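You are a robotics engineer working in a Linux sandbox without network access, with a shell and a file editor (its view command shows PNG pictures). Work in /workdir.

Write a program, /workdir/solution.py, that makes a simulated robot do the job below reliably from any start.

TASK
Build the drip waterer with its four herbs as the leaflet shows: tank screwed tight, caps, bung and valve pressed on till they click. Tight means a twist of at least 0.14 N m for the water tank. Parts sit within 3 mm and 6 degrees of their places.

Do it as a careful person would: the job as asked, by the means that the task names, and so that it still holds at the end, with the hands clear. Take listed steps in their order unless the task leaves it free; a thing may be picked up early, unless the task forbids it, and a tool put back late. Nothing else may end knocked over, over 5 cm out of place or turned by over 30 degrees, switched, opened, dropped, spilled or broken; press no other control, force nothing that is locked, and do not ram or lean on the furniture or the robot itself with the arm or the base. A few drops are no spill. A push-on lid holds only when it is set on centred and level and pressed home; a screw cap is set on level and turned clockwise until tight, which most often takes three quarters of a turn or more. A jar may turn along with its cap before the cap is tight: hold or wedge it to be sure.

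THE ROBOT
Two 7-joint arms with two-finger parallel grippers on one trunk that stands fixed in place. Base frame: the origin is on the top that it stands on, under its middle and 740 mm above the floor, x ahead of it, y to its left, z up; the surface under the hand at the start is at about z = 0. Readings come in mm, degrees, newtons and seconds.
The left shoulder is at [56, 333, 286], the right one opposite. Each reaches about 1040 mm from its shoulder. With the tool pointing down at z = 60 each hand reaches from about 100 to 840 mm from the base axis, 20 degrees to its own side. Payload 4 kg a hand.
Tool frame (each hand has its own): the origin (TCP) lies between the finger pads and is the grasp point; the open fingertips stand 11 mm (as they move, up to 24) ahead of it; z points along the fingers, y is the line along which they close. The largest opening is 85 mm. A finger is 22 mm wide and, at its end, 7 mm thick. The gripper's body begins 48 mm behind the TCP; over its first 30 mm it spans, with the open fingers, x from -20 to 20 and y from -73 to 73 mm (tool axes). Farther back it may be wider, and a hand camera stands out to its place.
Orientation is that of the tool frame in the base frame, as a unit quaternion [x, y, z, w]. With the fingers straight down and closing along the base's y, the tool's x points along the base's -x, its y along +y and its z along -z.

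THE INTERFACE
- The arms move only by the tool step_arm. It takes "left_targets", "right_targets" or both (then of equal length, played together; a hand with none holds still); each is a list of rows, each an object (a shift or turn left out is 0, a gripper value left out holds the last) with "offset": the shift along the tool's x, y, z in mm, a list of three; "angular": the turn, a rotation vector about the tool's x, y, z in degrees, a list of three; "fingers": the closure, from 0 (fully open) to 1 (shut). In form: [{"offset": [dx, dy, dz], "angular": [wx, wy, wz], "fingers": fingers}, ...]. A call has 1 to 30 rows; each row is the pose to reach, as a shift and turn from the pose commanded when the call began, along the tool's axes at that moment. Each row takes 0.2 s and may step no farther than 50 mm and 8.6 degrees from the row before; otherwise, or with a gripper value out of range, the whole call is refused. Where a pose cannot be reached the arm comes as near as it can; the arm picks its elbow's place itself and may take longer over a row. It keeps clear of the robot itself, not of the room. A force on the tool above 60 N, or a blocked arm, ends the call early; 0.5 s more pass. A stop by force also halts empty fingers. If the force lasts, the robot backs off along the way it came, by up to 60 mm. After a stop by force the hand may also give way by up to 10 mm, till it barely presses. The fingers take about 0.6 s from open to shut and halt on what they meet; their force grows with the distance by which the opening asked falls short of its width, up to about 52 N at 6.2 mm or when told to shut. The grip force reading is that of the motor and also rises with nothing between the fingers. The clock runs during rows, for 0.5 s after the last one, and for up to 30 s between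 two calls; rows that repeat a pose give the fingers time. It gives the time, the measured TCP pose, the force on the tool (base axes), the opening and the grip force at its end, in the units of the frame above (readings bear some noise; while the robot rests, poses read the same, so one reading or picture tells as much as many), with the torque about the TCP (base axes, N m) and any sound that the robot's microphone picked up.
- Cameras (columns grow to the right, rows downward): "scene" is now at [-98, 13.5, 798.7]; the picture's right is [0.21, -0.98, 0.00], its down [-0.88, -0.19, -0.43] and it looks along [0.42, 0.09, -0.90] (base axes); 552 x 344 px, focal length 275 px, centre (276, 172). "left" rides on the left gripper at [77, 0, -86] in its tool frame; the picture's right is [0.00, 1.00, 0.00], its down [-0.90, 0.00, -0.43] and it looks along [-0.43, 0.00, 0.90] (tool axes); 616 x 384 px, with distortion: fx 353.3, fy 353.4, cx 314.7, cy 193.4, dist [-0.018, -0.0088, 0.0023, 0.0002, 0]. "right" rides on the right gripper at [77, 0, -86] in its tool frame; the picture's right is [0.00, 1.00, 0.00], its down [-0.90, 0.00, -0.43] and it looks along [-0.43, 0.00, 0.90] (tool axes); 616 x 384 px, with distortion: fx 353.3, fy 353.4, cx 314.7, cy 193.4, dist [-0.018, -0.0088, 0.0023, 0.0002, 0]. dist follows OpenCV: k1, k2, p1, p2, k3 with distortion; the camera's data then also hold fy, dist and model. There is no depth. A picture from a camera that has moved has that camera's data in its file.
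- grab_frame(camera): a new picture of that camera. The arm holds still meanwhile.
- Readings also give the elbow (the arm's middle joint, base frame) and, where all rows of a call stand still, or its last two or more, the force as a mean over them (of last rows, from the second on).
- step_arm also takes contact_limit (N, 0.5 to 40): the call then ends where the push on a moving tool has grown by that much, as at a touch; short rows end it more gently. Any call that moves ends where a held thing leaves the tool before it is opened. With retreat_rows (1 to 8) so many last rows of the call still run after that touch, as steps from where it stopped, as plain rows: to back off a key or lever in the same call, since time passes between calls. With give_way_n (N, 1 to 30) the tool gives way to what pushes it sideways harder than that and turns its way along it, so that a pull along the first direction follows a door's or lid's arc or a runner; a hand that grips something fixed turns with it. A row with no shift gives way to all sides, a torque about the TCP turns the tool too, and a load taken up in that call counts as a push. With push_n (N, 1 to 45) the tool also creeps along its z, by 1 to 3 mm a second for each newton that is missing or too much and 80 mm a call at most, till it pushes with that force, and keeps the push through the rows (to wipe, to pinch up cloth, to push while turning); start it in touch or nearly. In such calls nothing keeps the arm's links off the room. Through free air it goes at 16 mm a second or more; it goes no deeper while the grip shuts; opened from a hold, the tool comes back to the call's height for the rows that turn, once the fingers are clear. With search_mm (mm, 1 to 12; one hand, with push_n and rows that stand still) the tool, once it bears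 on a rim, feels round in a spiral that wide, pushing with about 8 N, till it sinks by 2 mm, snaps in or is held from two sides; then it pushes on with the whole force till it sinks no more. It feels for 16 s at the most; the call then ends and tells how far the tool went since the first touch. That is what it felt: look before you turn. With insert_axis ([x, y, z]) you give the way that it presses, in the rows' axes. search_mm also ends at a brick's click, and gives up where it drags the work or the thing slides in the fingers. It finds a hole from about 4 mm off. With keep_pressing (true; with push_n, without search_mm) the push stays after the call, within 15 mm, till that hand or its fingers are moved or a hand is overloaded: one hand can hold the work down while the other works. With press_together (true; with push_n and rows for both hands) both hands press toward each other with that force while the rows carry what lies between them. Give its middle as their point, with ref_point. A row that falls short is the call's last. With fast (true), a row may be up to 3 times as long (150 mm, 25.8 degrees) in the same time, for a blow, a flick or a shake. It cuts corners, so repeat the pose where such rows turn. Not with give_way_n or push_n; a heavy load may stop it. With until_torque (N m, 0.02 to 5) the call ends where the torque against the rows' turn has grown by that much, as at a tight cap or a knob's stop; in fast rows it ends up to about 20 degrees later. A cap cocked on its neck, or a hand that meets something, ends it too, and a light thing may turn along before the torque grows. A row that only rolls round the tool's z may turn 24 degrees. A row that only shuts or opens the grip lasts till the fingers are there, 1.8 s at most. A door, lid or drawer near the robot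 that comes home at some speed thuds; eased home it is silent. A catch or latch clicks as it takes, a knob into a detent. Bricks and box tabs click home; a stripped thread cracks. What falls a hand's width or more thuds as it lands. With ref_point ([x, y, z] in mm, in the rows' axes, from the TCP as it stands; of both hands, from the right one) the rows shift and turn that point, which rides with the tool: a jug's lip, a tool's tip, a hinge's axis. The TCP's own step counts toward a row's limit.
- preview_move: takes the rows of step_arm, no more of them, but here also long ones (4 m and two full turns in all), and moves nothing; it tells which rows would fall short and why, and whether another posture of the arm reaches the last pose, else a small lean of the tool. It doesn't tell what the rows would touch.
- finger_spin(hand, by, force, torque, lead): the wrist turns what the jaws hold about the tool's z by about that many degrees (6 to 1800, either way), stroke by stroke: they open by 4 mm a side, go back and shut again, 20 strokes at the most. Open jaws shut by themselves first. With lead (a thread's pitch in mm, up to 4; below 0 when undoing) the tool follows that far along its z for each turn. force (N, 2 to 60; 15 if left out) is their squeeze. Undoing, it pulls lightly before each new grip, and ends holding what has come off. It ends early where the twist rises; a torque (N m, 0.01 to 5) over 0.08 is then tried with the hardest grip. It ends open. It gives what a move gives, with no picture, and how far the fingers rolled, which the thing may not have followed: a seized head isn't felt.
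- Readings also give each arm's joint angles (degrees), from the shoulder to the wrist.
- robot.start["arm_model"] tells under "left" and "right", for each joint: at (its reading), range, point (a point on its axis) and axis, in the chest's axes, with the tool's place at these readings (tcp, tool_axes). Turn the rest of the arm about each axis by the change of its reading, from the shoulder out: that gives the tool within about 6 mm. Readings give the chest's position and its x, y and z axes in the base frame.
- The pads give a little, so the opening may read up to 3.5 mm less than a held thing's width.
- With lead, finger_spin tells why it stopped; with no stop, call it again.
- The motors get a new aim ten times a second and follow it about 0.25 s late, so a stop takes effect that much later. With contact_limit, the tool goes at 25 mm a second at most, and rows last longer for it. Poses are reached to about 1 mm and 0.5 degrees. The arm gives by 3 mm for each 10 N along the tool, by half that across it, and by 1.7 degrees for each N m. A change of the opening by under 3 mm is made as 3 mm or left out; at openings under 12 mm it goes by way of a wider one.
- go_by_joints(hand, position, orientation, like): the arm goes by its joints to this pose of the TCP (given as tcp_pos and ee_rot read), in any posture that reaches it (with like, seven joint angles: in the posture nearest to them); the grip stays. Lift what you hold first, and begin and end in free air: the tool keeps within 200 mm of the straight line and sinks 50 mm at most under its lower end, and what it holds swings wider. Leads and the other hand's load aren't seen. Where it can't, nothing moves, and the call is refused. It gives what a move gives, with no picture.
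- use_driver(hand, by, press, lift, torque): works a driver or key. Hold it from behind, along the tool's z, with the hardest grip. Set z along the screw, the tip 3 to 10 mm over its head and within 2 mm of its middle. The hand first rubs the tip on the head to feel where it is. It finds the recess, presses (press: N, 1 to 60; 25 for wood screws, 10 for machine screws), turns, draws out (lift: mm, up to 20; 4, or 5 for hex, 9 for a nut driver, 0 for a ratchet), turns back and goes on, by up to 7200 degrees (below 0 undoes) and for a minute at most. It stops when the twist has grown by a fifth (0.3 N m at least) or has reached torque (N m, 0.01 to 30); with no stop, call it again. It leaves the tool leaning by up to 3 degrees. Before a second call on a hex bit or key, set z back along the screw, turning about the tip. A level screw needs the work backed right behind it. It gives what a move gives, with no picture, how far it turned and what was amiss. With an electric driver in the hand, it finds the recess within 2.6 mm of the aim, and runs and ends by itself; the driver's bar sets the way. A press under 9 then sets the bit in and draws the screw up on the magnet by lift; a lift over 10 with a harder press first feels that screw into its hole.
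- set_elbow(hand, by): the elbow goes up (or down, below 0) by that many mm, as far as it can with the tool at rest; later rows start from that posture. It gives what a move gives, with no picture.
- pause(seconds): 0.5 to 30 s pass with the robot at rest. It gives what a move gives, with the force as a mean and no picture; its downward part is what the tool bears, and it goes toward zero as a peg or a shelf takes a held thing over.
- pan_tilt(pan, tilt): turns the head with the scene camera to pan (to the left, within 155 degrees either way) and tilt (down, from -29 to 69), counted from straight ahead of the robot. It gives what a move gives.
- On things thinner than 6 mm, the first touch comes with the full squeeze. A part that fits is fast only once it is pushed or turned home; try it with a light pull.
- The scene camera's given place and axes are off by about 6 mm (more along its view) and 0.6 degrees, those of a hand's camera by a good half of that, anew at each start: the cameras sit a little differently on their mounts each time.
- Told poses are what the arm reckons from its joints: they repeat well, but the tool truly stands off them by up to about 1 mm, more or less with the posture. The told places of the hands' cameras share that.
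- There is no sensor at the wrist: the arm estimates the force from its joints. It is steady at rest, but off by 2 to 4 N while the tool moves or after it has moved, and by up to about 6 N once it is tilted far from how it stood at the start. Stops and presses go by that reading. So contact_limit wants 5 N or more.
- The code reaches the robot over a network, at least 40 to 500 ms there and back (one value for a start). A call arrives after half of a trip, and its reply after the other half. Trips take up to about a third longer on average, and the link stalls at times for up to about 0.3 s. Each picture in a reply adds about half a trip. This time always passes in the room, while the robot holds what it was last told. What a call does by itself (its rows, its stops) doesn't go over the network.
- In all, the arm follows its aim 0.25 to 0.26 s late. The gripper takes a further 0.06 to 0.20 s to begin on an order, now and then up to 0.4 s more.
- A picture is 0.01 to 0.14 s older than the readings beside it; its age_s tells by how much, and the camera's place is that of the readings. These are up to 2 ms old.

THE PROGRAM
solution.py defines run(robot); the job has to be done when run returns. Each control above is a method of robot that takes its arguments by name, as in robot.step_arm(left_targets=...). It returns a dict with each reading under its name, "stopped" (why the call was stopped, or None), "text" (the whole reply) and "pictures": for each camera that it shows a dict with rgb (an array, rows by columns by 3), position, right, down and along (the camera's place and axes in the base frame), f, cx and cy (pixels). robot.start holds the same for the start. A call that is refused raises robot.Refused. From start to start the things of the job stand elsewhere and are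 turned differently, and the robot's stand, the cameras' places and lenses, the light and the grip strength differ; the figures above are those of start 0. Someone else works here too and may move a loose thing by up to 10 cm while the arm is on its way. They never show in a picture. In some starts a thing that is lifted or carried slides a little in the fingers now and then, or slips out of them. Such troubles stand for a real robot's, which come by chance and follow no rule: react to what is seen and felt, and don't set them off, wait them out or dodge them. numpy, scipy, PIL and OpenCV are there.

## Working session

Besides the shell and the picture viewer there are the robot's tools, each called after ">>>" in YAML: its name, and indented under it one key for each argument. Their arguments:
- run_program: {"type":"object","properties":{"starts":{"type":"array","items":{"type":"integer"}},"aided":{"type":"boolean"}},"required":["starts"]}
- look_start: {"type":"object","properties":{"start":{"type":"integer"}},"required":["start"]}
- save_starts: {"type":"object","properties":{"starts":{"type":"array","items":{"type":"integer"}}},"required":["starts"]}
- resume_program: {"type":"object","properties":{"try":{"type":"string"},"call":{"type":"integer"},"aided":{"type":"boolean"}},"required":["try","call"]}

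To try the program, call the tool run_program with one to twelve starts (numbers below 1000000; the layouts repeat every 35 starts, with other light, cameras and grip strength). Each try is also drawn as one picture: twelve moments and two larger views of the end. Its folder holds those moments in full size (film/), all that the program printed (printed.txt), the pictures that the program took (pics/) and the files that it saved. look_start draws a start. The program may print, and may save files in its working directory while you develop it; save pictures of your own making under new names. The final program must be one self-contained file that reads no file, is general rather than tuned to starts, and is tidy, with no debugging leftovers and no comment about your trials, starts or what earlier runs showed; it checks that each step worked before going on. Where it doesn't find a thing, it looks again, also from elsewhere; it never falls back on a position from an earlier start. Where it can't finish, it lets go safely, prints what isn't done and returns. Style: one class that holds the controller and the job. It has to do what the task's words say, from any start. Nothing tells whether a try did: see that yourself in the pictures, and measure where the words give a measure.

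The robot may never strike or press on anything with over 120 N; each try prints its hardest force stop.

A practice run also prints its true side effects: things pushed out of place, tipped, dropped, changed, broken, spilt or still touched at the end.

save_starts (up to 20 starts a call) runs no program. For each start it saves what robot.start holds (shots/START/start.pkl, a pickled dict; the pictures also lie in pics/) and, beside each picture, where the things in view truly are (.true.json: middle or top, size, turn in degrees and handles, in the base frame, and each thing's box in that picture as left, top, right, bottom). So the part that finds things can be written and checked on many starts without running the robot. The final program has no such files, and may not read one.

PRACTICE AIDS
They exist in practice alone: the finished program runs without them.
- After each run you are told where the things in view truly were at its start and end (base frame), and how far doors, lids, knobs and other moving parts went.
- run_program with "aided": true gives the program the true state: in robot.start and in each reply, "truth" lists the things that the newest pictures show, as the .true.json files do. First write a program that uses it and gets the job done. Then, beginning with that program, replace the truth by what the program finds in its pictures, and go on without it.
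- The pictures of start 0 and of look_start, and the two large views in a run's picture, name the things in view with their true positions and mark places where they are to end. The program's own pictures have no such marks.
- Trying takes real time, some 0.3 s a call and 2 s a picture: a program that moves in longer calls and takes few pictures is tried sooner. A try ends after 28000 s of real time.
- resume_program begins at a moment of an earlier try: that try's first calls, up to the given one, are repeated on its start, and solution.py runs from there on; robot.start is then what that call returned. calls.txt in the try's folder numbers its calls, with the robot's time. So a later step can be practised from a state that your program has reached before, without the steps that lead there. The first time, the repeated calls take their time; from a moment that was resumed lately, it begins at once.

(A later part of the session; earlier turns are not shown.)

```bash
cd /workdir; cat src/d_arm.py; cat solution.py rec.py mock.py vt.py
```

```text
class Builder:
    """The controller of both arms, and the job."""

    def __init__(self, robot):
        self.robot = robot
        self.readings = dict(robot.start)
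        self.arms = {hand: self.arm_model(hand) for hand in HANDS}
        self.things = []
        self.held = None
        self.random = np.random.default_rng(0)

    # ------------------------------------------------------------------- kinematics

    def arm_model(self, hand):
        model, chest = self.readings["arm_model"][hand], np.array(self.readings["chest position"]) * UP
        axes, tool = unit(np.array(model["axis"], float)), shift(*np.add(model["tcp"], chest))
        tool[:3, :3] = Rotation.from_matrix(np.transpose(model["tool_axes"])).as_matrix()
        arm = Record(hand=hand, at=np.array(model["at"]), axes=axes, points=np.add(model["point"], chest), tool=tool,
                     limits=np.array(model["range"], float), cross=np.array([np.cross(np.eye(3), a) for a in axes]),
                     mount=np.eye(4), calibrated=False, balance=np.ones(3, np.float32))
        straight, points, axes = (value[0] for value in self.forward(arm, np.zeros((1, 7))))
        arm.straight, arm.signs = straight[:3, :3], np.sign(axes[range(7), [2, 1, 2, 1, 2, 1, 2]])
        arm.shoulder = np.r_[points[0, :2], points[1, 2]]
        arm.lengths = np.diff([points[1, 2], points[3, 2], points[5, 2], straight[2, 3]])
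        arm.column = [lathe([(0, 48), (230, 48)], at=shift(*points[0, :2])),
                      lathe([(200, 70), (340, 70)], at=shift(*points[0, :2]))]
        return arm

    @staticmethod
    def forward(arm, joints):
        """Tool poses, and the joints' points and axes, for rows of joint angles."""
        angles = np.radians(joints - arm.at)[:, :, None, None]
        turns = np.eye(3) + np.sin(angles) * arm.cross + (1 - np.cos(angles)) * (arm.cross @ arm.cross)
        pose, points, axes = np.tile(np.eye(4), (len(joints), 1, 1)), [], []
        for k in range(7):
            points.append(pose[:, :3, :3] @ arm.points[k] + pose[:, :3, 3])
            axes.append(pose[:, :3, :3] @ arm.axes[k])
            pose[:, :3, :3] = pose[:, :3, :3] @ turns[:, k]
            pose[:, :3, 3] = points[k] - pose[:, :3, :3] @ arm.points[k]
        return pose @ arm.tool, np.stack(points, 1), np.stack(axes, 1)

    def follow(self, arm, joints, tools, rounds=5):
        """Moves the joints by the least amount to the tool poses; also tells which get there."""
        for _ in range(rounds):
            now, points, axes = self.forward(arm, joints)
            spin = tools[:, :3, :3] @ now[:, :3, :3].transpose(0, 2, 1)
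            error = np.c_[(tools - now)[:, :3, 3] / 1000, (spin - spin.transpose(0, 2, 1))[:, [2, 0, 1], [1, 2, 0]] / 2]
            slopes = np.concatenate([np.cross(axes, now[:, None, :3, 3] - points) / 1000, axes], 2)
            square = slopes.transpose(0, 2, 1) @ slopes + 1e-5 * np.eye(6)
            step = np.degrees(slopes @ np.linalg.solve(square, error[..., None]))[..., 0]
            joints = joints + step * np.minimum(1, 20 / (np.abs(step).max(1, keepdims=True) + 1e-9))
        spare = np.minimum(joints - arm.limits[:, 0], arm.limits[:, 1] - joints)
        return joints, (np.abs(error).max(1) < 1e-3) & np.all(spare > [6, 4, 6, 2.5, 6, 4, 6], 1) & (joints[:, 3] > 16)

    def postures(self, arm, tools):
        """Joint angles that reach the tool poses, with the elbow swung to many places, and each one's pose."""
        upper, fore, hand = arm.lengths
        reach = tools[:, :3, 3] - hand * tools[:, :3, 2] - arm.shoulder
        bends = ((reach ** 2).sum(1) - upper ** 2 - fore ** 2) / (2 * upper * fore)
        pairs = grid(np.flatnonzero((bends > -0.85) & (bends < 0.97)), np.arange(-90, 91, 18))
        index, swing = pairs[:, 0], np.radians(pairs[:, 1:])
        bend, out = np.arccos(bends[index, None]), unit(reach[index])
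        high = unit(UP - out * out[:, 2:])
        high = np.cos(swing) * high + np.sin(swing) * np.cross(out, high)
        lift = np.arctan2(fore * np.sin(bend), upper + fore * np.cos(bend))
        frames = [np.stack([np.sin(a) * out - np.cos(a) * high, np.cross(high, out),
                            np.cos(a) * out + np.sin(a) * high], 2) for a in (lift, lift - bend)]
        wrist = frames[1].transpose(0, 2, 1) @ tools[index, :3, :3] @ arm.straight.T
        seeds = np.vstack([np.c_[a, bend, b] for a in zyz(frames[0]) for b in zyz(wrist)])
        index = np.tile(index, 4)
        joints, good = self.follow(arm, (np.degrees(seeds) * arm.signs + 180) % 360 - 180, tools[index], 4)
        return joints[good], index[good]

    # --------------------------------------------------------------------- readings

    def joints(self, arm):
        return np.array(self.readings[arm.hand + "_joint angles"], float)

    def tool(self, arm):
        pose = shift(*self.readings[arm.hand + "_tcp_pos"])
        pose[:3, :3] = Rotation.from_quat(self.readings[arm.hand + "_ee_rot"]).as_matrix()
        return pose

    def opening(self, arm):
        return float(np.clip(self.readings[arm.hand + "_opening"], 0, 85))

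    def other(self, arm):
        return self.arms[HANDS[arm.hand == HANDS[0]]]

    # ------------------------------------------------------------------- free space

    def links(self, arm):
        """The upper arm and forearm as they stand now."""
        points = self.forward(arm, self.joints(arm)[None])[1][0]
        pieces = []
        for start, end, radius in ((points[1], points[3], 68), (points[3], points[5], 62)):
            at = shift(*start) @ turn(*angle(UP, end - start) * unit(np.cross(UP, end - start)))
            pieces.append(lathe([(-50, radius), (np.linalg.norm(end - start) + 50, radius)], at=at, sides=8))
        return pieces

    def solids(self, arm=None, without=(), seeing=False, parked=True):
        """What is in an arm's way, or in the way of a camera."""
        placed = [(thing.pose, piece) for thing in self.things
                  if not any(thing is skipped for skipped in without) and (seeing or thing.state != "held")
                  for piece in SHAPES[thing.kind].pieces]
        placed += [(np.eye(4), piece) for piece in MAST]
        for each in self.arms.values():
            placed += [(np.eye(4), piece) for piece in each.column]
            if seeing or (parked and each is not arm):
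                placed += [(np.eye(4), piece) for piece in self.links(each)]
                body = HAND_BODY[:1] if each is arm else HAND_BODY
                placed += [(self.tool(each), piece) for piece in body + fingers(self.opening(each))]
        return gather(placed)

    @staticmethod
    def hand_balls(opening, cargo=None):
        """Balls that fill the hand and what it carries, a (kind, pose in the tool) pair."""
        centres, radii = balls(fingers(opening) + HAND_BODY)
        if cargo is None:
            return centres, radii
        inner, sizes = balls(SHAPES[cargo[0]].pieces)
        return np.vstack([centres, apply(cargo[1], inner)]), np.r_[radii, sizes]

    @staticmethod
    def hand_gaps(tools, hand, solids):
        """Room between the hand, at each tool pose, and each of the solids near it."""
        centres, radii = hand
        size = (np.linalg.norm(centres + 110 * UP, axis=1) + radii).max()
        near = (gaps(apply(tools, -110 * UP[None]), np.array([size]), solids) < 40).any(0)
        near[0] = True
        return gaps(apply(tools, centres), radii, Record(**{key: part[near] for key, part in vars(solids).items()}))

    def arm_gaps(self, arm, joints, solids):
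        """The least room between the links and the solids, or between the hand and its own upper arm."""
        tools, points, _ = self.forward(arm, joints)
        shoulder, elbow, wrist = points[:, 1, None], points[:, 3, None], points[:, 5, None]
        upper = shoulder + np.array([0.45, 0.65, 0.85, 1])[:, None] * (elbow - shoulder)
        fore = elbow + np.array([0.2, 0.4, 0.6, 0.8, 1])[:, None] * (wrist - elbow)
        room = gaps(np.concatenate([upper, fore], 1), np.array([55, 55, 68, 74, 66, 52, 50, 58, 64.0]), solids).min(1)
        hand = apply(tools, np.array([[0, 0, -10], [0, 0, -80], [55, 0, -120], [0, 0, -190.0]]))
        own = np.linalg.norm(hand[:, :, None] - upper[:, None], axis=3).min((1, 2)) - 125
        return np.minimum(room, own)

    def options(self, arm, starts, ends, hands, solids, near=0.5):
        """Postures for straight moves from the start poses to the end poses, with their costs in seconds.

        hands: the hand's balls on the way and at the end.
        """
        steps = [(starts, hands[0], 8.0), (0.6 * starts + 0.4 * ends, hands[0], near),
                 (0.25 * starts + 0.75 * ends, hands[0], near), (ends, hands[0], near), (ends, hands[1], near)]
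        alive, cost = np.arange(len(starts)), np.zeros(len(starts))
        for tools, hand, least in steps[::-1]:
            if len(alive):
                room = self.hand_gaps(tools[alive], hand, solids)
                cost[alive] += 2 * np.exp(-np.maximum(room[:, 1:], 0) / 6).sum(1)
                alive = alive[room.min(1) > least]
        first, index = self.postures(arm, starts[alive])
        index = alive[index]
        last, good = self.follow(arm, first, ends[index], 4)
        first, last, index = first[good], last[good], index[good]
        if not len(index):
            return None
        room = np.minimum(self.arm_gaps(arm, first, solids), self.arm_gaps(arm, last, solids))
        spare = np.minimum(*(np.minimum(q - arm.limits[:, 0], arm.limits[:, 1] - q) for q in (first, last)))
        cost = (cost[index] + 20 * np.exp(-room / 25) + (8 * np.exp(-spare / [12, 6, 12, 3, 12, 6, 12])).sum(1)
                + 12 * np.exp(-np.minimum(np.abs(first[:, 5]), np.abs(last[:, 5])) / 10)
                + np.abs(last - first).max(1) / 8)
        good = room > 12
        return Record(joints=first[good], index=index[good], cost=cost[good]) if good.any() else None

    @staticmethod
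    def duration(a, b):
        return cdist(np.atleast_2d(a), np.atleast_2d(b), "chebyshev") / 20

    def route(self, arm, goal):
        """Joint angles to pass on a free way from here to the goal, or None."""
        solids = self.solids(arm)
        cargo = (self.held.thing.kind, self.held.grip) if self.held and self.held.arm is arm else None
        hand = self.hand_balls(self.opening(arm), cargo)

        def room(joints):
            tools = self.forward(arm, joints)[0]
            free = np.minimum(self.hand_gaps(tools, hand, solids).min(1), self.arm_gaps(arm, joints, solids))
            return np.minimum(free, tools[:, 0, 3] - self.one("bench").pose[0, 3] - BAY[0, 0]) if cargo else free

        def passable(a, b):
            tcp = self.forward(arm, np.linspace(a, b, 9))[0][:, :3, 3]
            length = max(np.linalg.norm(np.diff(tcp, axis=0), axis=1).sum(), 4 * np.abs(b - a).max())
            joints = np.linspace(a, b, 3 + int(length / 14))
            from_ends = np.abs(joints[:, None] - ends).max(2)
            needed = np.minimum(16, (at_ends - 1 + 0.7 * from_ends).min(1))
            return all(np.all(room(joints[k::3]) > needed[k::3]) for k in (1, 0, 2))

        ends = np.array([self.joints(arm), goal])
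        at_ends, tools, nodes, raised = room(ends), self.forward(arm, ends)[0], [ends], ends
        for height in (50, 110, 180, 260):
            raised, good = self.follow(arm, raised, shift(z=height) @ tools, 6)
            nodes.append(raised[good])
        nodes, verdicts = np.vstack(nodes), {}
        for scatter in (0, 15, 25, 40, 60):
            if scatter:
                share = self.random.random((60, 1))
                extra = ends[0] + share * (ends[1] - ends[0]) + self.random.normal(0, scatter, (60, 7))
                extra = np.clip(extra, arm.limits[:, 0] + 10, arm.limits[:, 1] - 10)
                nodes = np.vstack([nodes, extra[room(extra) > 30][:20]])
            times = self.duration(nodes, nodes) + cdist(nodes, nodes) / 200 + 1
            for (a, b), verdict in verdicts.items():
                times[a, b] = times[b, a] = times[a, b] * verdict
            for _ in range(40):
                before = dijkstra(times, indices=0, return_predecessors=True)[1]
                if before[1] < 0:
                    break
                path = [1]
                while path[0]:
                    path.insert(0, before[path[0]])
                for a, b in zip(path, path[1:]):
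                    if (a, b) not in verdicts:
                        verdicts[a, b] = passable(nodes[a], nodes[b])
                    if not verdicts[a, b]:
                        times[a, b] = times[b, a] = 0
                        break
                else:
                    return nodes[path[1:]]
        return None

    # ----------------------------------------------------------------------- motion

    def command(self, name, **arguments):
        """Calls the robot, keeps the readings and notices when a held part has gone."""
        reply = getattr(self.robot, name)(**arguments)
        self.readings.update(reply)
        if self.held:
            arm, thing = self.held.arm, self.held.thing
            thing.pose = self.tool(arm) @ self.held.grip
            if self.opening(arm) < SHAPES[thing.kind].width - 3.4:
                self.forget(thing)
                self.held = None
                raise RuntimeError(f"the {thing.kind} slipped out of the fingers")
        return reply

    def glide(self, arm, goal, step=40.0, **limits):
        """Moves the tool straight to a pose."""
        move = untwist(inverse(self.tool(arm)) @ goal)
        count = int(min(29, max(np.linalg.norm(move[:3]) / step, np.linalg.norm(move[3:]) / 6))) + 1
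        rows = [{"offset": list(row[:3]), "angular": list(row[3:])} for row in np.linspace(0, move, count + 1)[1:]]
        return self.command("step_arm", **{arm.hand + "_targets": rows}, **limits)

    def set_fingers(self, arm, opening):
        rows = [{"fingers": float(np.clip(1 - opening / 85, 0, 1))}] * 2
        return self.command("step_arm", **{arm.hand + "_targets": rows})

    def swing(self, arm, goal, splits=3):
        """Moves straight in the joints, in pieces if the tool's path bends far."""
        start = self.joints(arm)
        tools = self.forward(arm, np.linspace(start, goal, 11))[0]
        tcp = tools[:, :3, 3]
        bulge = np.linalg.norm(tcp - np.linspace(tcp[0], tcp[-1], 11), axis=1).max()
        if not splits or (bulge < 150 and tcp[:, 2].min() > tcp[[0, -1], 2].min() - 35):
            try:
                reply = self.command("go_by_joints", hand=arm.hand, position=list(tcp[-1]), like=list(goal),
                                     orientation=list(Rotation.from_matrix(tools[-1, :3, :3]).as_quat()))
            except self.robot.Refused as refusal:
                if not splits:
                    raise RuntimeError(f"a move was refused: {refusal}") from refusal
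            else:
                if reply["stopped"]:
                    raise RuntimeError(f"a move was stopped: {reply['stopped']}")
                return
        self.swing(arm, (start + goal) / 2, splits - 1)
        self.swing(arm, goal, splits - 1)

    def travel(self, arm, goals, costs):
        """Goes to the cheapest of the postures that has a free way to it; tells which, or None."""
        costs = np.array(costs, float)
        for _ in range(4):
            best = np.argmin(costs)
            if np.isinf(costs[best]):
                break
            way = self.route(arm, goals[best])
            if way is not None:
                for joints in way:
                    self.swing(arm, joints)
                return best
            costs[np.abs(goals - goals[best]).max(1) < 35] = np.inf
        return None

    def park(self, arm):
        """Folds the arm up high, over its own side of the bench."""
        outward = np.sign(arm.shoulder[1])
        tools = np.array([shift(*arm.shoulder) @ turn(z=outward * bearing) @ shift(out, 0, 230) @ pointing(yaw, tilt)
                          for bearing in (-8, 10, 30, 60) for out in (230, 300)
                          for yaw, tilt in ((0, 30), (180, -30), (90, 0), (-90, 0))])
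        hand = self.hand_balls(85)
        found = self.options(arm, tools, tools, (hand, hand), self.solids(arm), near=25)
        points = self.forward(arm, found.joints)[1]
        inward = -outward * (points[:, 3, 1] + tools[found.index, 1, 3] - 2 * arm.shoulder[1])
        cost = found.cost + inward / 40 + self.duration(self.joints(arm), found.joints)[0]
        self.travel(arm, found.joints, cost)
import sys; sys.path.insert(0,'/workdir')
from main import *
from rec import Rec
import pickle
def run(robot):
    b=Builder(Rec(robot)); b.find_bench(); print(b.one('bench').pose[:2,3])
    for a in b.arms.values(): b.rise(a,380)
    b.add('unseen',b.one('bench').pose,'unseen'); V=[]
    for v in b.sweep(b.bay_cells(),(500,600)):
        V.append((v.arm.hand,dict((k,x) for k,x in b.readings.items() if k not in('pictures',)),b.robot.n))
    pickle.dump((b.one('bench').pose,V),open('views.pkl','wb')); print(len(V))
"""records all calls and replies for offline replay"""
import pickle, time
class Rec:
    def __init__(s,robot,verbose=False):
        s._r=robot; s.start=robot.start; s.Refused=robot.Refused; s._f=open('log.pkl','wb'); pickle.dump(robot.start,s._f); s.n=0; s.verbose=verbose
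    def __getattr__(s,name):
        def call(**k):
            s.n+=1
            try: r=getattr(s._r,name)(**k)
            except s.Refused as e:
                pickle.dump((name,k,str(e)),s._f); s._f.flush(); print('   REFUSED',name,str(e)[:200]); raise
            pickle.dump((name,k,r),s._f); s._f.flush()
            std=('left joints','right joints','time_s','left_','right_','chest','head')
            if name!='grab_frame':
                for l in r['text'].split('\n'):
                    if l and not l.startswith(std): print(f'   [{s.n}]',l[:260])
            return r
        return call
def read(path):
    out=[]
    with open(path+'/log.pkl','rb') as f:
        while True:
            try: out.append(pickle.load(f))
            except EOFError: return out[0],out[1:]
"""kinematic stand-in for offline planner tests"""
from main import *
import lib0, json, time
def post_of(s):
    T=json.load(open(f'/workdir/shots/{s%35}/pics/000_scene.true.json'))['things']
    return np.array([t for t in T if 'post' in t['name']][0]['centre'])*[1,1,0]
class Mock:
    class Refused(Exception): pass
    def __init__(s,start): s.start=lib0.load(start); s.t=0; s.n=0; s.pics=0
    def bind(s,b): s.b=b
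    def out(s,arm,q):
        T=s.b.forward(arm,q[None])[0][0]; h=arm.hand; s.n+=1
        return {h+'_joint angles':list(q),h+'_tcp_pos':list(T[:3,3]),h+'_ee_rot':list(Rotation.from_matrix(T[:3,:3]).as_quat()),'stopped':None,'text':''}
    def pan_tilt(s,**k): return {}
    def go_by_joints(s,hand,like,**k):
        arm=s.b.arms[hand]; s.t+=0.5+np.abs(np.array(like)-s.b.joints(arm)).max()/20; return s.out(arm,np.array(like))
    def step_arm(s,**k):
        h='left' if 'left_targets' in k else 'right'; arm=s.b.arms[h]; q=s.b.joints(arm)[None]; T=s.b.tool(arm); r={}
        for row in k[h+'_targets']:
            q,ok=s.b.follow(arm,q,(T@twist(np.r_[row.get('offset',[0,0,0]),row.get('angular',[0,0,0])].astype(float)))[None]); s.t+=0.2
            if 'fingers' in row: r[h+'_opening']=max(85*(1-row['fingers']),getattr(s,'width',0))
        s.t+=0.5; return {**s.out(arm,q[0]),**r}
    def grab_frame(s,camera):
        p=dict(s.start['pictures'][camera]); s.pics+=1
        if camera!='scene':
            C=s.b.tool(s.b.arms[camera])@CAMERA; p.update(position=C[:3,3],right=C[:3,0],down=C[:3,1],along=C[:3,2])
        return {'pictures':{camera:p}}
from main import *
import main, pickle, lib0
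from mont import mont
np.set_printoptions(precision=2,suppress=True,linewidth=200)
def mkview(p,mount=np.eye(4),gain=None):
    cam=np.eye(4); cam[:3,:3]=Rotation.from_matrix(np.c_[p['right'],p['down'],p['along']]).as_matrix(); cam[:3,3]=p['position']
    rgb=cv2.GaussianBlur(p['rgb'].astype(np.float32),(0,0),0.6)
    return Record(camera=cam@mount,told=cam,rgb=rgb,logs=np.log(rgb+8),focal=np.array([p['f'],p.get('fy',p['f'])]),centre=np.array([p['cx'],p['cy']]),distortion=np.array(p.get('dist',np.zeros(5)),float))
def handsolids(v,w): 
    tool=v.told@inverse(CAMERA); return gather([(tool,f) for f in fingers(w)])
def draw(v,items,solids,crop=True,size=(600,440),pad=14):
    U=[];N=[]
    for kind,pose in items:
        P,n,c=outline(v,kind,pose,solids)
        if len(P): U.append(project(v,apply(pose,P))); N.append(n)
    if not U: U=[np.array([[0,0],[615,383.]])]; N=[np.zeros((2,2))]
    U=np.vstack(U); N=np.vstack(N); H,W=v.rgb.shape[:2]
    lo=np.clip(U.min(0)-pad,0,[W-16,H-14]).astype(int); hi=np.clip(U.max(0)+pad,lo+10,[W,H]).astype(int)
    if not crop: lo=np.array([0,0]); hi=np.array([W,H])
    sc=min(size[0]/(hi-lo)[0],size[1]/(hi-lo)[1])
    im=cv2.resize(np.ascontiguousarray(v.rgb[lo[1]:hi[1],lo[0]:hi[0],::-1]),None,fx=sc,fy=sc,interpolation=cv2.INTER_CUBIC); im=(255*(im.clip(0,255)/255.)**0.65).astype('uint8')
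    for u,n in zip(U,N):
        a=(u-lo+0.5)*sc-0.5; cv2.line(im,tuple(a.round().astype(int).tolist()),tuple((a+n*(3 if crop else 0)).round().astype(int).tolist()),(255,255,0),1)
    return im
```

```bash
cd /workdir; ls runs; ls runs/011*; ls tmp | tail -50; cat exp1.py; cat lib0.py mont.py; cat shots/2/pics/000_scene.true.json | head -60
```

```text
003_start1
004_start0
005_start0
006_start8
007_start2
008_start0
009_start2
010_start2
011_start2
012_start0
012_start19
012_start29
012_start3
012_start32
012_start8
bung_done.pkl
bung_done.png
bung_hand.pkl
bung_hand.png
bung_hov.pkl
bung_hov.png
bung_pre.pkl
bung_pre.png
calls.txt
cross_done.pkl
cross_done.png
cross_hand.pkl
cross_hand.png
cross_hov.pkl
cross_hov.png
cross_pre.pkl
cross_pre.png
film
film.png
herb0_done.pkl
herb0_done.png
herb0_hand.pkl
herb0_hand.png
herb0_hov.pkl
herb0_hov.png
herb0_pre.pkl
herb0_pre.png
herb1_done.pkl
herb1_done.png
herb1_hand.pkl
herb1_hand.png
herb1_hov.pkl
herb1_hov.png
herb1_pre.pkl
herb1_pre.png
pics
post_done.pkl
post_done.png
post_hand.pkl
post_hand.png
post_hov.pkl
post_hov.png
post_pre.pkl
post_pre.png
printed.txt
solution.py
a.png
b.png
l12.png
l33.png
l7.png
mount2left.npy
import sys; sys.path.insert(0,'/workdir')
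from dev import *
W=(750,-555)
class X(Dev):
    def go(s,h,p,R): 
        if not Dev.go(s,h,p,R,W): s.move(h,p,R)
        return True
    def rep(s,h,p=None):
        r=s.last; pm,Rm=s.meas(h)
        print(h[0],'t',r['time_s'],'at',pm,'F',r[h+'_wrist_force'],'M',r[h+'_moment'],'o',r[h+'_opening'],r[h+'_grip_force'],r['stopped'] or '')
        std=('left joints','right joints','time_s','left_','right_','chest','head')
        for l in r['text'].split('\n'):
            if not l.startswith(std): print('   >>',l[:400])
    def truth(s,h,name,near,tag=None):
        r=s.r.grab_frame(camera=h); p=r['pictures'][h]
        if tag: pickle.dump((p,s.last),open(tag+'.pkl','wb')); cv2.imwrite(tag+'.png',p['rgb'][...,::-1])
        T=[t for t in r['truth'] if name in t['name']] if isinstance(r['truth'],list) else [t for t in r['truth']['things'] if name in t['name']]
        if not T: print('TRUTH none',name); return {'centre':list(near)+[0]}
        t=min(T,key=lambda t:np.hypot(t['centre'][0]-near[0],t['centre'][1]-near[1]))
        print('TRUTH',t['name'],t['centre'],t['yaw'],t['tilt']); return t
    def pick(s,h,name,xy,z,yaw,op,gr,up=130,tag=None):
        R=down(yaw); s.go(h,[*xy,z+up],R); s.grip(h,op,1)
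        for k in range(3):
            s.move(h,[*xy,z+60],R); t=s.truth(h,name,xy,tag and tag+'_pre'); 
            if np.hypot(t['centre'][0]-xy[0],t['centre'][1]-xy[1])<3: break
            xy=t['centre'][:2]
        xy=t['centre'][:2]
        s.move(h,[*xy,z],R,step=20,contact_limit=10); s.grip(h,gr,4); s.move(h,[*xy,z+up],R,step=20); s.truth(h,name,xy,tag and tag+'_hand')
    def push(s,h,F,search=None,n=5,**kw):
        if search: kw['search_mm']=search
        s.last=s.r.step_arm(**{h+'_targets':[{}]*n},push_n=F,**kw); s.sync(h); s.rep(h)
def run(robot):
    d=X(robot); robot.pan_tilt(pan=150,tilt=0); robot.grab_frame(camera='scene')
    B=np.array([309.2,49.7]); h='right'
    d.go('left',[300,480,330],down(0))
    print('BUNG'); d.pick(h,'bung',[447,-331],38,90,45,18,up=200,tag='bung')
    P=B+[-78,0]; d.go(h,[*P,200],down(90)); d.move(h,[*P,38+28.5+25]); d.truth(h,'bung',P,'bung_hov'); d.move(h,[*P,38+28.5+2],step=10)
    d.push(h,20,4); d.push(h,40); d.truth(h,'bung',P); d.grip(h,40,2); d.move(h,[*P,150]); d.truth(h,'bung',P,'bung_done')
    for k,(xy,o,yaw) in enumerate([([298,-108],[58,58],45),([104,59],[58,-58],45)]):
        print('HERB'); d.pick(h,'herb',xy,54,90,70,46,tag=f'herb{k}')
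        P=B+o; d.go(h,[*P,190],down(90+yaw*(1 if k else -1))); d.move(h,[*P,54+35]); d.truth(h,'herb',P,f'herb{k}_hov'); d.move(h,[*P,54+10],step=10,contact_limit=6)
        d.truth(h,'herb',P); d.grip(h,62,2); d.move(h,[*P,190]); d.truth(h,'herb',P,f'herb{k}_done')
    print('POST'); d.go(h,[420,-200,300],down(90)); d.pick(h,'post',[462,-255],145,90,45,12,up=130,tag='post')
    d.go(h,[*B,280],down(90)); d.move(h,[*B,141+44+20]); d.truth(h,'post',B,'post_hov'); d.move(h,[*B,141+44+2],step=10)
    d.push(h,15,4); d.truth(h,'post',B); d.grip(h,40,2); d.move(h,[*B,250]); d.truth(h,'post',B,'post_done')
    d.go(h,[380,-200,330],down(0)); h='left'
    print('CROSS'); d.pick(h,'cross',[317,294],43,-1,55,30,up=230,tag='cross')
    d.go(h,[*B,273],down(0)); d.move(h,[*B,164+43+20]); d.truth(h,'cross',B,'cross_hov'); d.move(h,[*B,164+43+2],step=10)
    d.push(h,15,4); d.truth(h,'cross',B); d.grip(h,55,2); d.move(h,[*B,290]); d.truth(h,'cross',B,'cross_done')
import numpy as np, cv2, pickle
from scipy.spatial.transform import Rotation as Rot
def ray(p,u,v):
    K=np.array([[p['f'],0,p['cx']],[0,p.get('fy',p['f']),p['cy']],[0,0,1.]])
    d=np.array(p.get('dist',np.zeros(5)),float)
    q=cv2.undistortPoints(np.array([[[u,v]]],float),K,d)[0,0]
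    r=q[0]*np.array(p['right'])+q[1]*np.array(p['down'])+np.array(p['along'])
    return r/np.linalg.norm(r)
def hit(p,u,v,z=0):
    r=ray(p,u,v); o=np.array(p['position']); return o+r*(z-o[2])/r[2]
def load(s): return pickle.load(open(f'/workdir/shots/{s}/start.pkl','rb'))
def proj(p,X):
    X=np.asarray(X,float)-np.array(p['position'])
    x=X@np.array(p['right']);y=X@np.array(p['down']);z=X@np.array(p['along'])
    x=x/z;y=y/z
    k1,k2,p1,p2,k3=p.get('dist',np.zeros(5))
    r2=x*x+y*y; g=1+k1*r2+k2*r2*r2
    return np.stack([p['f']*(x*g+2*p1*x*y+p2*(r2+2*x*x))+p['cx'],p.get('fy',p['f'])*(y*g+p1*(r2+2*y*y)+2*p2*x*y)+p['cy']],-1)
def ortho(p,x0,x1,y0,y1,res,z=0):
    xs=np.arange(x1,x0,-res);ys=np.arange(y1,y0,-res)
    X=np.stack(list(np.meshgrid(xs,ys,indexing='ij'))+[np.full((len(xs),len(ys)),z)],-1)
    uv=proj(p,X).astype(np.float32)
    return cv2.remap(p['rgb'][...,::-1],uv[...,0],uv[...,1],cv2.INTER_CUBIC)
def plane(p,O,ex,ey,u0,u1,v0,v1,res,grid=10,gam=0.6):
    us=np.arange(u0,u1,res);vs=np.arange(v0,v1,res)
    X=np.array(O,float)+us[None,:,None]*np.array(ex,float)+vs[:,None,None]*np.array(ey,float)
    uv=proj(p,X).astype(np.float32)
    im=cv2.remap(np.ascontiguousarray(p['rgb'][...,::-1]),uv[...,0],uv[...,1],cv2.INTER_CUBIC)
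    im=(255*(im/255.)**gam).astype('uint8')
    if grid:
        ov=im.copy()
        for u in range(int(np.ceil(u0/grid))*grid,int(u1),grid):
            x=int(round((u-u0)/res)); cv2.line(ov,(x,0),(x,9999),(255,255,0) if u%(5*grid) else (0,0,255))
            if u%(2*grid)==0: cv2.putText(im,str(u),(x-8,10),0,0.33,(0,0,0))
        for v in range(int(np.ceil(v0/grid))*grid,int(v1),grid):
            y=int(round((v-v0)/res)); cv2.line(ov,(0,y),(9999,y),(255,255,0) if v%(5*grid) else (0,0,255))
            if v%(2*grid)==0: cv2.putText(im,str(v),(0,y+3),0,0.33,(0,0,0))
        im=cv2.addWeighted(im,0.75,ov,0.25,0)
    return im
def pk(f): return pickle.load(open(f,'rb'))[0]
import sys,cv2,numpy as np
def mont(files,out,cols=3,scale=1.0):
    ims=[cv2.imread(f) if isinstance(f,str) else f for f in files]
    ims=[cv2.resize(i,None,fx=scale,fy=scale,interpolation=cv2.INTER_CUBIC if scale>1 else cv2.INTER_AREA) if scale!=1 else i for i in ims]
    h=max(i.shape[0] for i in ims); w=max(i.shape[1] for i in ims)
    rows=(len(ims)+cols-1)//cols
    M=np.zeros((rows*h,cols*w,3),np.uint8)
    for k,i in enumerate(ims):
        M[k//cols*h:k//cols*h+i.shape[0],k%cols*w:k%cols*w+i.shape[1]]=i
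        if isinstance(files[k],str): cv2.putText(M,files[k].split('/')[-1][:-4],(k%cols*w+3,k//cols*h+12),0,0.4,(0,255,255),1)
    cv2.imwrite(out,M)
if __name__=='__main__':
    mont(sys.argv[4:],sys.argv[1],int(sys.argv[2]),float(sys.argv[3]))
{"time_s": 0.0, "things": [{"name": "waterer base", "centre": [309.0, 50.0, 22.0], "size": [210.0, 210.0, 44.0], "yaw": -90.0, "tilt": 0, "foot_top_z": [0.0, 44.0], "box": [217, 140, 278, 199]}, {"name": "square post", "centre": [462.0, -255.0, 79.0], "size": [20.0, 20.0, 150.0], "yaw": -90.0, "tilt": 0, "foot_top_z": [4.0, 154.0], "box": [314, 99, 326, 125]}, {"name": "pipe cross", "centre": [317.0, 294.0, 21.0], "size": [140.0, 138.0, 42.0], "yaw": -1.0, "tilt": 0, "foot_top_z": [0.0, 42.0], "box": [157, 154, 200, 194]}, {"name": "potted herb", "centre": [52.0, -116.0, 42.0], "size": [50.0, 50.0, 83.0], "yaw": -7.0, "tilt": 0, "foot_top_z": [0.0, 83.0], "box": [296, 220, 312, 236]}, {"name": "dripper", "centre": [446.0, 100.0, 6.0], "size": [15.0, 15.0, 52.0], "yaw": 139.0, "tilt": 86, "foot_top_z": [-5.0, 17.0], "box": [224, 135, 236, 143]}, {"name": "potted herb", "centre": [104.0, 59.0, 42.0], "size": [50.0, 50.0, 83.0], "yaw": -163.0, "tilt": 0, "foot_top_z": [0.0, 83.0], "box": [240, 212, 256, 229]}, {"name": "dripper", "centre": [240.0, -286.0, 6.0], "size": [15.0, 15.0, 52.0], "yaw": 160.0, "tilt": 86, "foot_top_z": [-5.0, 17.0], "box": [330, 170, 345, 175]}, {"name": "potted herb", "centre": [298.0, -108.0, 42.0], "size": [50.0, 50.0, 83.0], "yaw": -82.0, "tilt": 0, "foot_top_z": [0.0, 83.0], "box": [282, 153, 295, 171]}, {"name": "dripper", "centre": [342.0, -200.0, 6.0], "size": [15.0, 15.0, 52.0], "yaw": -171.0, "tilt": 86, "foot_top_z": [-5.0, 17.0], "box": [303, 151, 316, 156]}, {"name": "potted herb", "centre": [222.0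, -205.0, 42.0], "size": [50.0, 50.0, 83.0], "yaw": -166.0, "tilt": 0, "foot_top_z": [0.0, 83.0], "box": [312, 169, 326, 186]}, {"name": "dripper", "centre": [508.0, -273.0, 6.0], "size": [15.0, 15.0, 52.0], "yaw": 59.0, "tilt": 86, "foot_top_z": [-5.0, 17.0]}, {"name": "tank strainer", "centre": [517.0, 329.0, 16.0], "size": [59.0, 59.0, 31.0], "yaw": 4.0, "tilt": 0, "foot_top_z": [0.0, 31.0], "box": [163, 123, 180, 138]}, {"name": "tank lid", "centre": [450.0, 203.0, 15.0], "size": [59.0, 59.0, 30.0], "yaw": -87.0, "tilt": 0, "foot_top_z": [0.0, 30.0], "box": [197, 135, 212, 148]}, {"name": "dripper cap", "centre": [323.0, -349.0, 10.0], "size": [25.0, 25.0, 20.0], "yaw": 6.0, "tilt": 0, "foot_top_z": [0.0, 20.0], "box": [345, 147, 352, 155]}, {"name": "dripper cap", "centre": [158.0, -239.0, 10.0], "size": [25.0, 25.0, 20.0], "yaw": -15.0, "tilt": 0, "foot_top_z": [0.0, 20.0], "box": [327, 191, 335, 200]}, {"name": "dripper cap", "centre": [292.0, -196.0, 10.0], "size": [25.0, 25.0, 20.0], "yaw": 108.0, "tilt": 0, "foot_top_z": [0.0, 20.0], "box": [308, 159, 315, 168]}]}
```

View /workdir/start0/pics/000_scene.png

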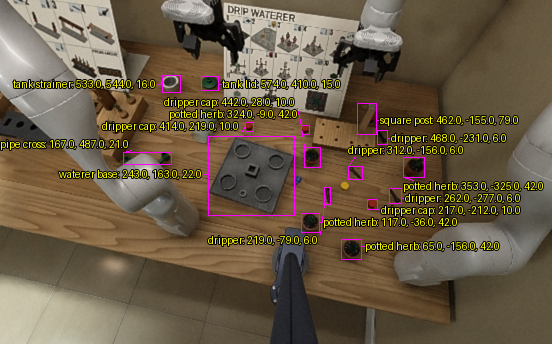

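```bash
cd /workdir; cat dev.py kin.py; tail -5 runs/011_start2/calls.txt; tail -40 runs/011_start2/printed.txt
```

```text
import numpy as np, cv2, pickle, time
from scipy.spatial.transform import Rotation as Rot
def Rz(a): return Rot.from_euler('z',a,degrees=True).as_matrix()
def Ry(a): return Rot.from_euler('y',a,degrees=True).as_matrix()
def Rx(a): return Rot.from_euler('x',a,degrees=True).as_matrix()
DOWN=np.diag([-1.,1,-1])
def down(yaw=0,tilt=0): return Rz(yaw)@Ry(-tilt)@DOWN
class Dev:
    def __init__(s,robot):
        s.r=robot; s.last=robot.start; s.n=0
        s.p={h:np.array(robot.start[h+'_tcp_pos'],float) for h in('left','right')}
        s.R={h:Rot.from_quat(robot.start[h+'_ee_rot']).as_matrix() for h in('left','right')}
    def meas(s,h): return np.array(s.last[h+'_tcp_pos'],float),Rot.from_quat(s.last[h+'_ee_rot']).as_matrix()
    def sync(s,h): s.p[h],s.R[h]=s.meas(h)
    def rows(s,h,p,R,step=40,ang=8,fingers=None):
        p0,R0=s.p[h],s.R[h]
        d=R0.T@(np.array(p,float)-p0); w=Rot.from_matrix(R0.T@R).as_rotvec(degrees=True)
        n=max(1,int(np.ceil(max(np.linalg.norm(d)/step,np.linalg.norm(w)/ang))))
        out=[{'offset':list(d*k/n),'angular':list(w*k/n)} for k in range(1,n+1)]
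        if fingers is not None:
            for o in out: o['fingers']=fingers
        return out
    def move(s,h,p,R=None,step=40,fingers=None,hold=0,show=True,**kw):
        R=s.R[h] if R is None else R
        rows=s.rows(h,p,R,step,fingers=fingers)
        if len(rows)+hold>30:
            pm=(s.p[h]+np.array(p))/2; Rm=s.R[h]@Rot.from_rotvec(Rot.from_matrix(s.R[h].T@R).as_rotvec()/2).as_matrix()
            r=s.move(h,pm,Rm,step,fingers,0,show,**kw)
            if r['stopped']: return r
            return s.move(h,p,R,step,fingers,hold,show,**kw)
        rows+= [rows[-1]]*hold
        r=s.r.step_arm(**{h+'_targets':rows},**kw); s.last=r
        s.p[h],s.R[h]=np.array(p,float),R
        if r['stopped']: s.sync(h)
        if show: s.rep(h,p)
        return r
    def rep(s,h,p=None):
        r=s.last; pm,Rm=s.meas(h)
        print(h,'t',r['time_s'],'aim',None if p is None else np.round(p,1),'at',pm,'dR',np.round(Rot.from_matrix(Rm@s.R[h].T).as_rotvec(degrees=True),1),'F',r[h+'_wrist_force'],'M',r[h+'_moment'],'open',r[h+'_opening'],r[h+'_grip_force'],'stop',r['stopped'],'J',r[h+'_joint angles'],'pics',list(r.get('pictures',{})))
        std=('left joints','right joints','time_s','left_','right_','chest','head')
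        for l in r['text'].split('\n'):
            if not l.startswith(std): print('   >>',l)
    def grip(s,h,mm,n=3):
        return s.move(h,s.p[h],s.R[h],fingers=float(np.clip(1-mm/85,0,1)),hold=n)
    def pic(s,c,name=None):
        r=s.r.grab_frame(camera=c); p=r['pictures'][c]
        if name: pickle.dump((p,{k:v for k,v in r.items() if k!='pictures'}),open(name+'.pkl','wb')); cv2.imwrite(name+'.png',p['rgb'][...,::-1])
        return p
    def look(s,h,target,dist,yaw,pitch,name,uv=(0,-0.2)):
        """camera ray (uv) pointing at the target; tool yaw, tilt"""
        R=down(yaw,pitch)
        al=np.array([-0.431,0,0.902]); dn=np.array([-0.902,0,-0.431])
        r=al+uv[1]*dn+uv[0]*np.array([0,1,0]); r/=np.linalg.norm(r)
        cam=np.array(target)-dist*(R@r)
        p=cam-R@np.array([77,0,-86.])
        s.move(h,p,R)
        return s.pic(h,name)
    def go(s,h,p,R,wall=(740,-540)):
        from kin import Kin
        if not hasattr(s,'k'):
            s.k={x:Kin(s.r.start['arm_model'][x]) for x in('left','right')}
            for k in s.k.values(): k.setup()
        k=s.k[h]; q0=np.array(s.last[h+'_joint angles']); p=np.array(p,float)
        sw=np.arange(-75,76,15.)
        q,e=k.ik(p,R,k.seeds(p,R,sw),8); P=k.fk(q)[2]
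        ok=(e<0.1)&(P[:,:,0].max(1)<wall[0]-80)&(P[:,:,1].min(1)>wall[1]+85)&np.all((q>k.lim[:,0]+4)&(q<k.lim[:,1]-4),1)
        if not ok.any(): print('NO IK',h,p); return False
        c=np.abs(q-q0).max(1)+np.abs(np.repeat(sw,4))+1e6*~ok; q=q[np.argmin(c)]
        try: s.last=s.r.go_by_joints(hand=h,position=list(p),orientation=list(Rot.from_matrix(R).as_quat()),like=list(q))
        except s.r.Refused as ex: print('REFUSED',ex); return False
        s.p[h],s.R[h]=p,R; s.rep(h,p); return True
    def aim(s,h,target,dist,yaw,pitch,name,uv=(0,-0.2),roll=0):
        R=down(yaw,pitch)@Rz(roll)
        al=np.array([-0.431,0,0.902]); dn=np.array([-0.902,0,-0.431])
        r=al+uv[1]*dn+uv[0]*np.array([0,1,0]); r/=np.linalg.norm(r)
        if s.go(h,np.array(target)-dist*(R@r)-R@np.array([77,0,-86.]),R): return s.pic(h,name)
import numpy as np
from scipy.spatial.transform import Rotation as Rot
def skew(a): return np.array([[0,-a[2],a[1]],[a[2],0,-a[0]],[-a[1],a[0],0.]])
class Kin:
    def __init__(s,m,chest=(0,0,285.8)):
        s.at=np.array(m['at']); s.ax=np.array(m['axis'],float); s.ax/=np.linalg.norm(s.ax,axis=1)[:,None]
        s.pt=np.array(m['point'])+chest; s.tcp=np.array(m['tcp'])+chest; s.Rt=Rot.from_matrix(np.array(m['tool_axes']).T).as_matrix()
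        s.lim=np.array(m['range']); s.K=np.array([skew(a) for a in s.ax]); s.K2=s.K@s.K
    def fk(s,q):
        q=np.radians(np.atleast_2d(q)-s.at); N=len(q)
        R=np.tile(np.eye(3),(N,1,1)); t=np.zeros((N,3)); P=np.empty((N,7,3)); A=np.empty((N,7,3))
        for i in range(7):
            P[:,i]=R@s.pt[i]+t; A[:,i]=R@s.ax[i]
            R=R@(np.eye(3)+np.sin(q[:,i])[:,None,None]*s.K[i]+(1-np.cos(q[:,i]))[:,None,None]*s.K2[i])
            t=P[:,i]-R@s.pt[i]
        return R@s.tcp+t,R@s.Rt,P,A
    def jac(s,q):
        p,R,P,A=s.fk(q)
        return p,R,np.concatenate([np.cross(A,p[:,None]-P)/1000,A],2).transpose(0,2,1)
    def ik(s,p,R,q,it=30,W=None):
        q=np.atleast_2d(q).astype(float).copy(); W=np.ones(7) if W is None else W
        for _ in range(it):
            p0,R0,J=s.jac(q)
            e=np.concatenate([(p-p0)/1000,Rot.from_matrix(R@R0.transpose(0,2,1)).as_rotvec()],1)
            JW=J*W
            dq=(JW.transpose(0,2,1)@np.linalg.solve(JW@J.transpose(0,2,1)+1e-5*np.eye(6),e[...,None]))[...,0]
            dq*=np.minimum(1,0.4/np.maximum(np.abs(dq).max(1,keepdims=True),1e-9))
            q=np.clip(q+np.degrees(dq),s.lim[:,0],s.lim[:,1])
        return q,np.linalg.norm(e[:,:3],axis=1)*1000+np.degrees(np.linalg.norm(e[:,3:],axis=1))
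    def setup(s):
        p,R,P,A=s.fk(np.zeros(7)); s.R0=R[0]
        s.sg=np.sign([A[0,i,2 if i%2==0 else 1] for i in range(7)])
        s.S=np.array([P[0,0,0],P[0,0,1],P[0,1,2]]); s.L1=P[0,3,2]-P[0,1,2]; s.L2=P[0,5,2]-P[0,3,2]; s.L3=p[0,2]-P[0,5,2]
    def seeds(s,p,R,sw):
        W=p-s.L3*R[:,2]-s.S; D=np.linalg.norm(W); u=W/D
        c=np.clip((D*D-s.L1**2-s.L2**2)/(2*s.L1*s.L2),-1,0.999); t4=np.arccos(c)
        al=np.arctan2(s.L2*np.sin(t4),s.L1+s.L2*c)
        v=np.array([0,0,1.])-u[2]*u; v/=np.linalg.norm(v); w=np.cross(u,v); out=[]
        for a in np.radians(sw):
            n=np.cos(a)*v+np.sin(a)*w; zu=np.cos(al)*u+np.sin(al)*n; xu=np.sin(al)*u-np.cos(al)*n
            Ru=np.stack([xu,np.cross(zu,xu),zu],1)
            e1=Rot.from_matrix(Ru).as_euler('ZYZ'); e2=Rot.from_matrix((Ru@Rot.from_euler('y',t4).as_matrix()).T@R@s.R0.T).as_euler('ZYZ')
            for f1 in (0,1):
                for f2 in (0,1):
                    a1=e1*[1,-1,1]+[np.pi,0,np.pi] if f1 else e1; a2=e2*[1,-1,1]+[np.pi,0,np.pi] if f2 else e2
                    out.append((np.degrees(np.r_[a1,t4,a2])*s.sg+180)%360-180)
        return np.array(out)
85 214.4 s step_arm
86 214.8 s grab_frame
87 217.2 s step_arm
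88 218.7 s step_arm
89 219.1 s grab_frame
POST
r t 123.5 at [ 420.5 -200.1  300.6] F [0.7, -1.3, 0.5] M [0.22, 0.23, 0.0] o 62.4 0.1 
r t 125.4 at [ 462.3 -255.4  275. ] F [0.0, -0.9, -0.1] M [0.07, 0.08, 0.03] o 62.4 0.2 
r t 127.1 at [ 462.  -255.2  275.2] F [0.0, -1.1, 0.0] M [0.09, 0.08, 0.03] o 45.1 0.0 
r t 128.5 at [ 462.1 -255.9  204.9] F [0.1, -1.1, 1.8] M [0.16, 0.08, 0.06] o 45.1 0.2 
TRUTH square post [462.0, -255.0, 79.0] -90.0 0
r t 132.4 at [ 462.  -255.   144.5] F [0.6, -2.2, 0.1] M [0.36, 0.14, -0.03] o 45.1 0.1 
r t 134.8 at [ 462.1 -254.9  144.9] F [0.2, -2.1, 0.2] M [0.36, 0.08, -0.03] o 19.8 50.9 
r t 137.3 at [ 461.8 -255.2  275.4] F [0.5, 0.0, 0.3] M [0.01, 0.09, -0.23] o 19.8 50.9 
TRUTH square post [462.0, -255.0, 209.0] -90.0 0
r t 141.6 at [309.2  49.7 279.7] F [2.1, -1.0, 0.4] M [0.07, 0.28, 0.08] o 19.8 50.7 
r t 142.9 at [308.8  49.1 204.1] F [-0.8, -1.5, -0.3] M [0.16, -0.01, 0.06] o 19.8 51.1 
TRUTH square post [309.0, 49.0, 139.0] -90.0 0
r t 144.9 at [309.6  49.3 186.6] F [-0.6, 0.5, 0.8] M [-0.14, -0.11, -0.06] o 19.8 51.3 
r t 164.0 at [308.1  49.6 156.6] F [2.6, -9.6, 9.2] M [-0.2, -0.3, 0.6] o 19.8 51.0 
   >> the right tool went since the first touch: [-1.1, 0.1, -0.1]
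TRUTH square post [308.0, 50.0, 91.0] -91.0 1
r t 166.8 at [307.8  50.  156.6] F [0.0, 0.8, 0.6] M [-0.13, 0.04, -0.11] o 39.7 0.1 
r t 168.5 at [306.2  53.1 246.7] F [-1.0, -0.6, 0.2] M [0.13, 0.03, -0.18] o 39.7 0.0 
TRUTH square post [309.0, 49.0, 91.0] -90.0 0
r t 173.2 at [ 380.1 -200.6  329.7] F [-0.8, -0.9, 0.6] M [0.06, -0.16, -0.25] o 39.7 0.0 
CROSS
l t 175.7 at [316.9 294.  272.8] F [0.1, 0.3, -0.5] M [-0.06, 0.24, -0.03] o 85.1 0.0 
l t 177.4 at [316.8 294.  272.6] F [0.2, 0.6, -0.4] M [-0.11, 0.25, -0.03] o 55.0 0.0 
l t 179.6 at [316.8 293.3 103.3] F [-0.1, 1.0, 0.9] M [-0.27, 0.05, 0.04] o 55.0 0.0 
TRUTH pipe cross [317.0, 294.0, 21.0] -1.0 0
l t 183.5 at [317.2 293.9  43.2] F [1.5, -0.3, 0.1] M [0.08, 0.16, 0.12] o 55.0 0.1 
l t 185.8 at [317.1 293.8  43.1] F [1.4, -0.6, 0.1] M [0.1, 0.12, 0.13] o 38.1 49.6 
l t 189.2 at [317.  294.5 273.6] F [1.4, -1.3, -2.4] M [0.27, 0.2, 0.08] o 38.1 49.9 
TRUTH pipe cross [317.0, 295.0, 252.0] -1.0 0
l t 192.7 at [309.   49.5 273.1] F [0.7, -0.4, -0.2] M [0.12, 0.13, 0.13] o 38.1 50.0 
l t 194.0 at [309.3  50.  226.9] F [-1.0, -1.4, -0.8] M [0.24, -0.03, 0.07] o 38.1 50.4 
TRUTH pipe cross [309.0, 50.0, 205.0] 0.0 0
l t 195.9 at [308.8  49.8 209. ] F [-0.3, -1.4, -1.4] M [0.34, 0.04, 0.12] o 38.1 50.0 
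l t 214.4 at [310.4  49.7 191. ] F [-1.0, -0.2, 6.7] M [0.27, 0.26, 0.1] o 38.1 50.5 
   >> the left tool went since the first touch: [0.4, 0.3, 0.0]
TRUTH pipe cross [310.0, 50.0, 169.0] -1.0 0
l t 217.2 at [310.3  49.7 191.1] F [-0.1, -0.6, -0.7] M [0.17, 0.09, 0.08] o 54.7 0.0 
l t 218.7 at [309.1  49.8 286.8] F [0.3, -0.9, -0.5] M [0.17, 0.14, -0.01] o 54.7 0.0 
TRUTH pipe cross [309.0, 49.0, 169.0] -1.0 0
```

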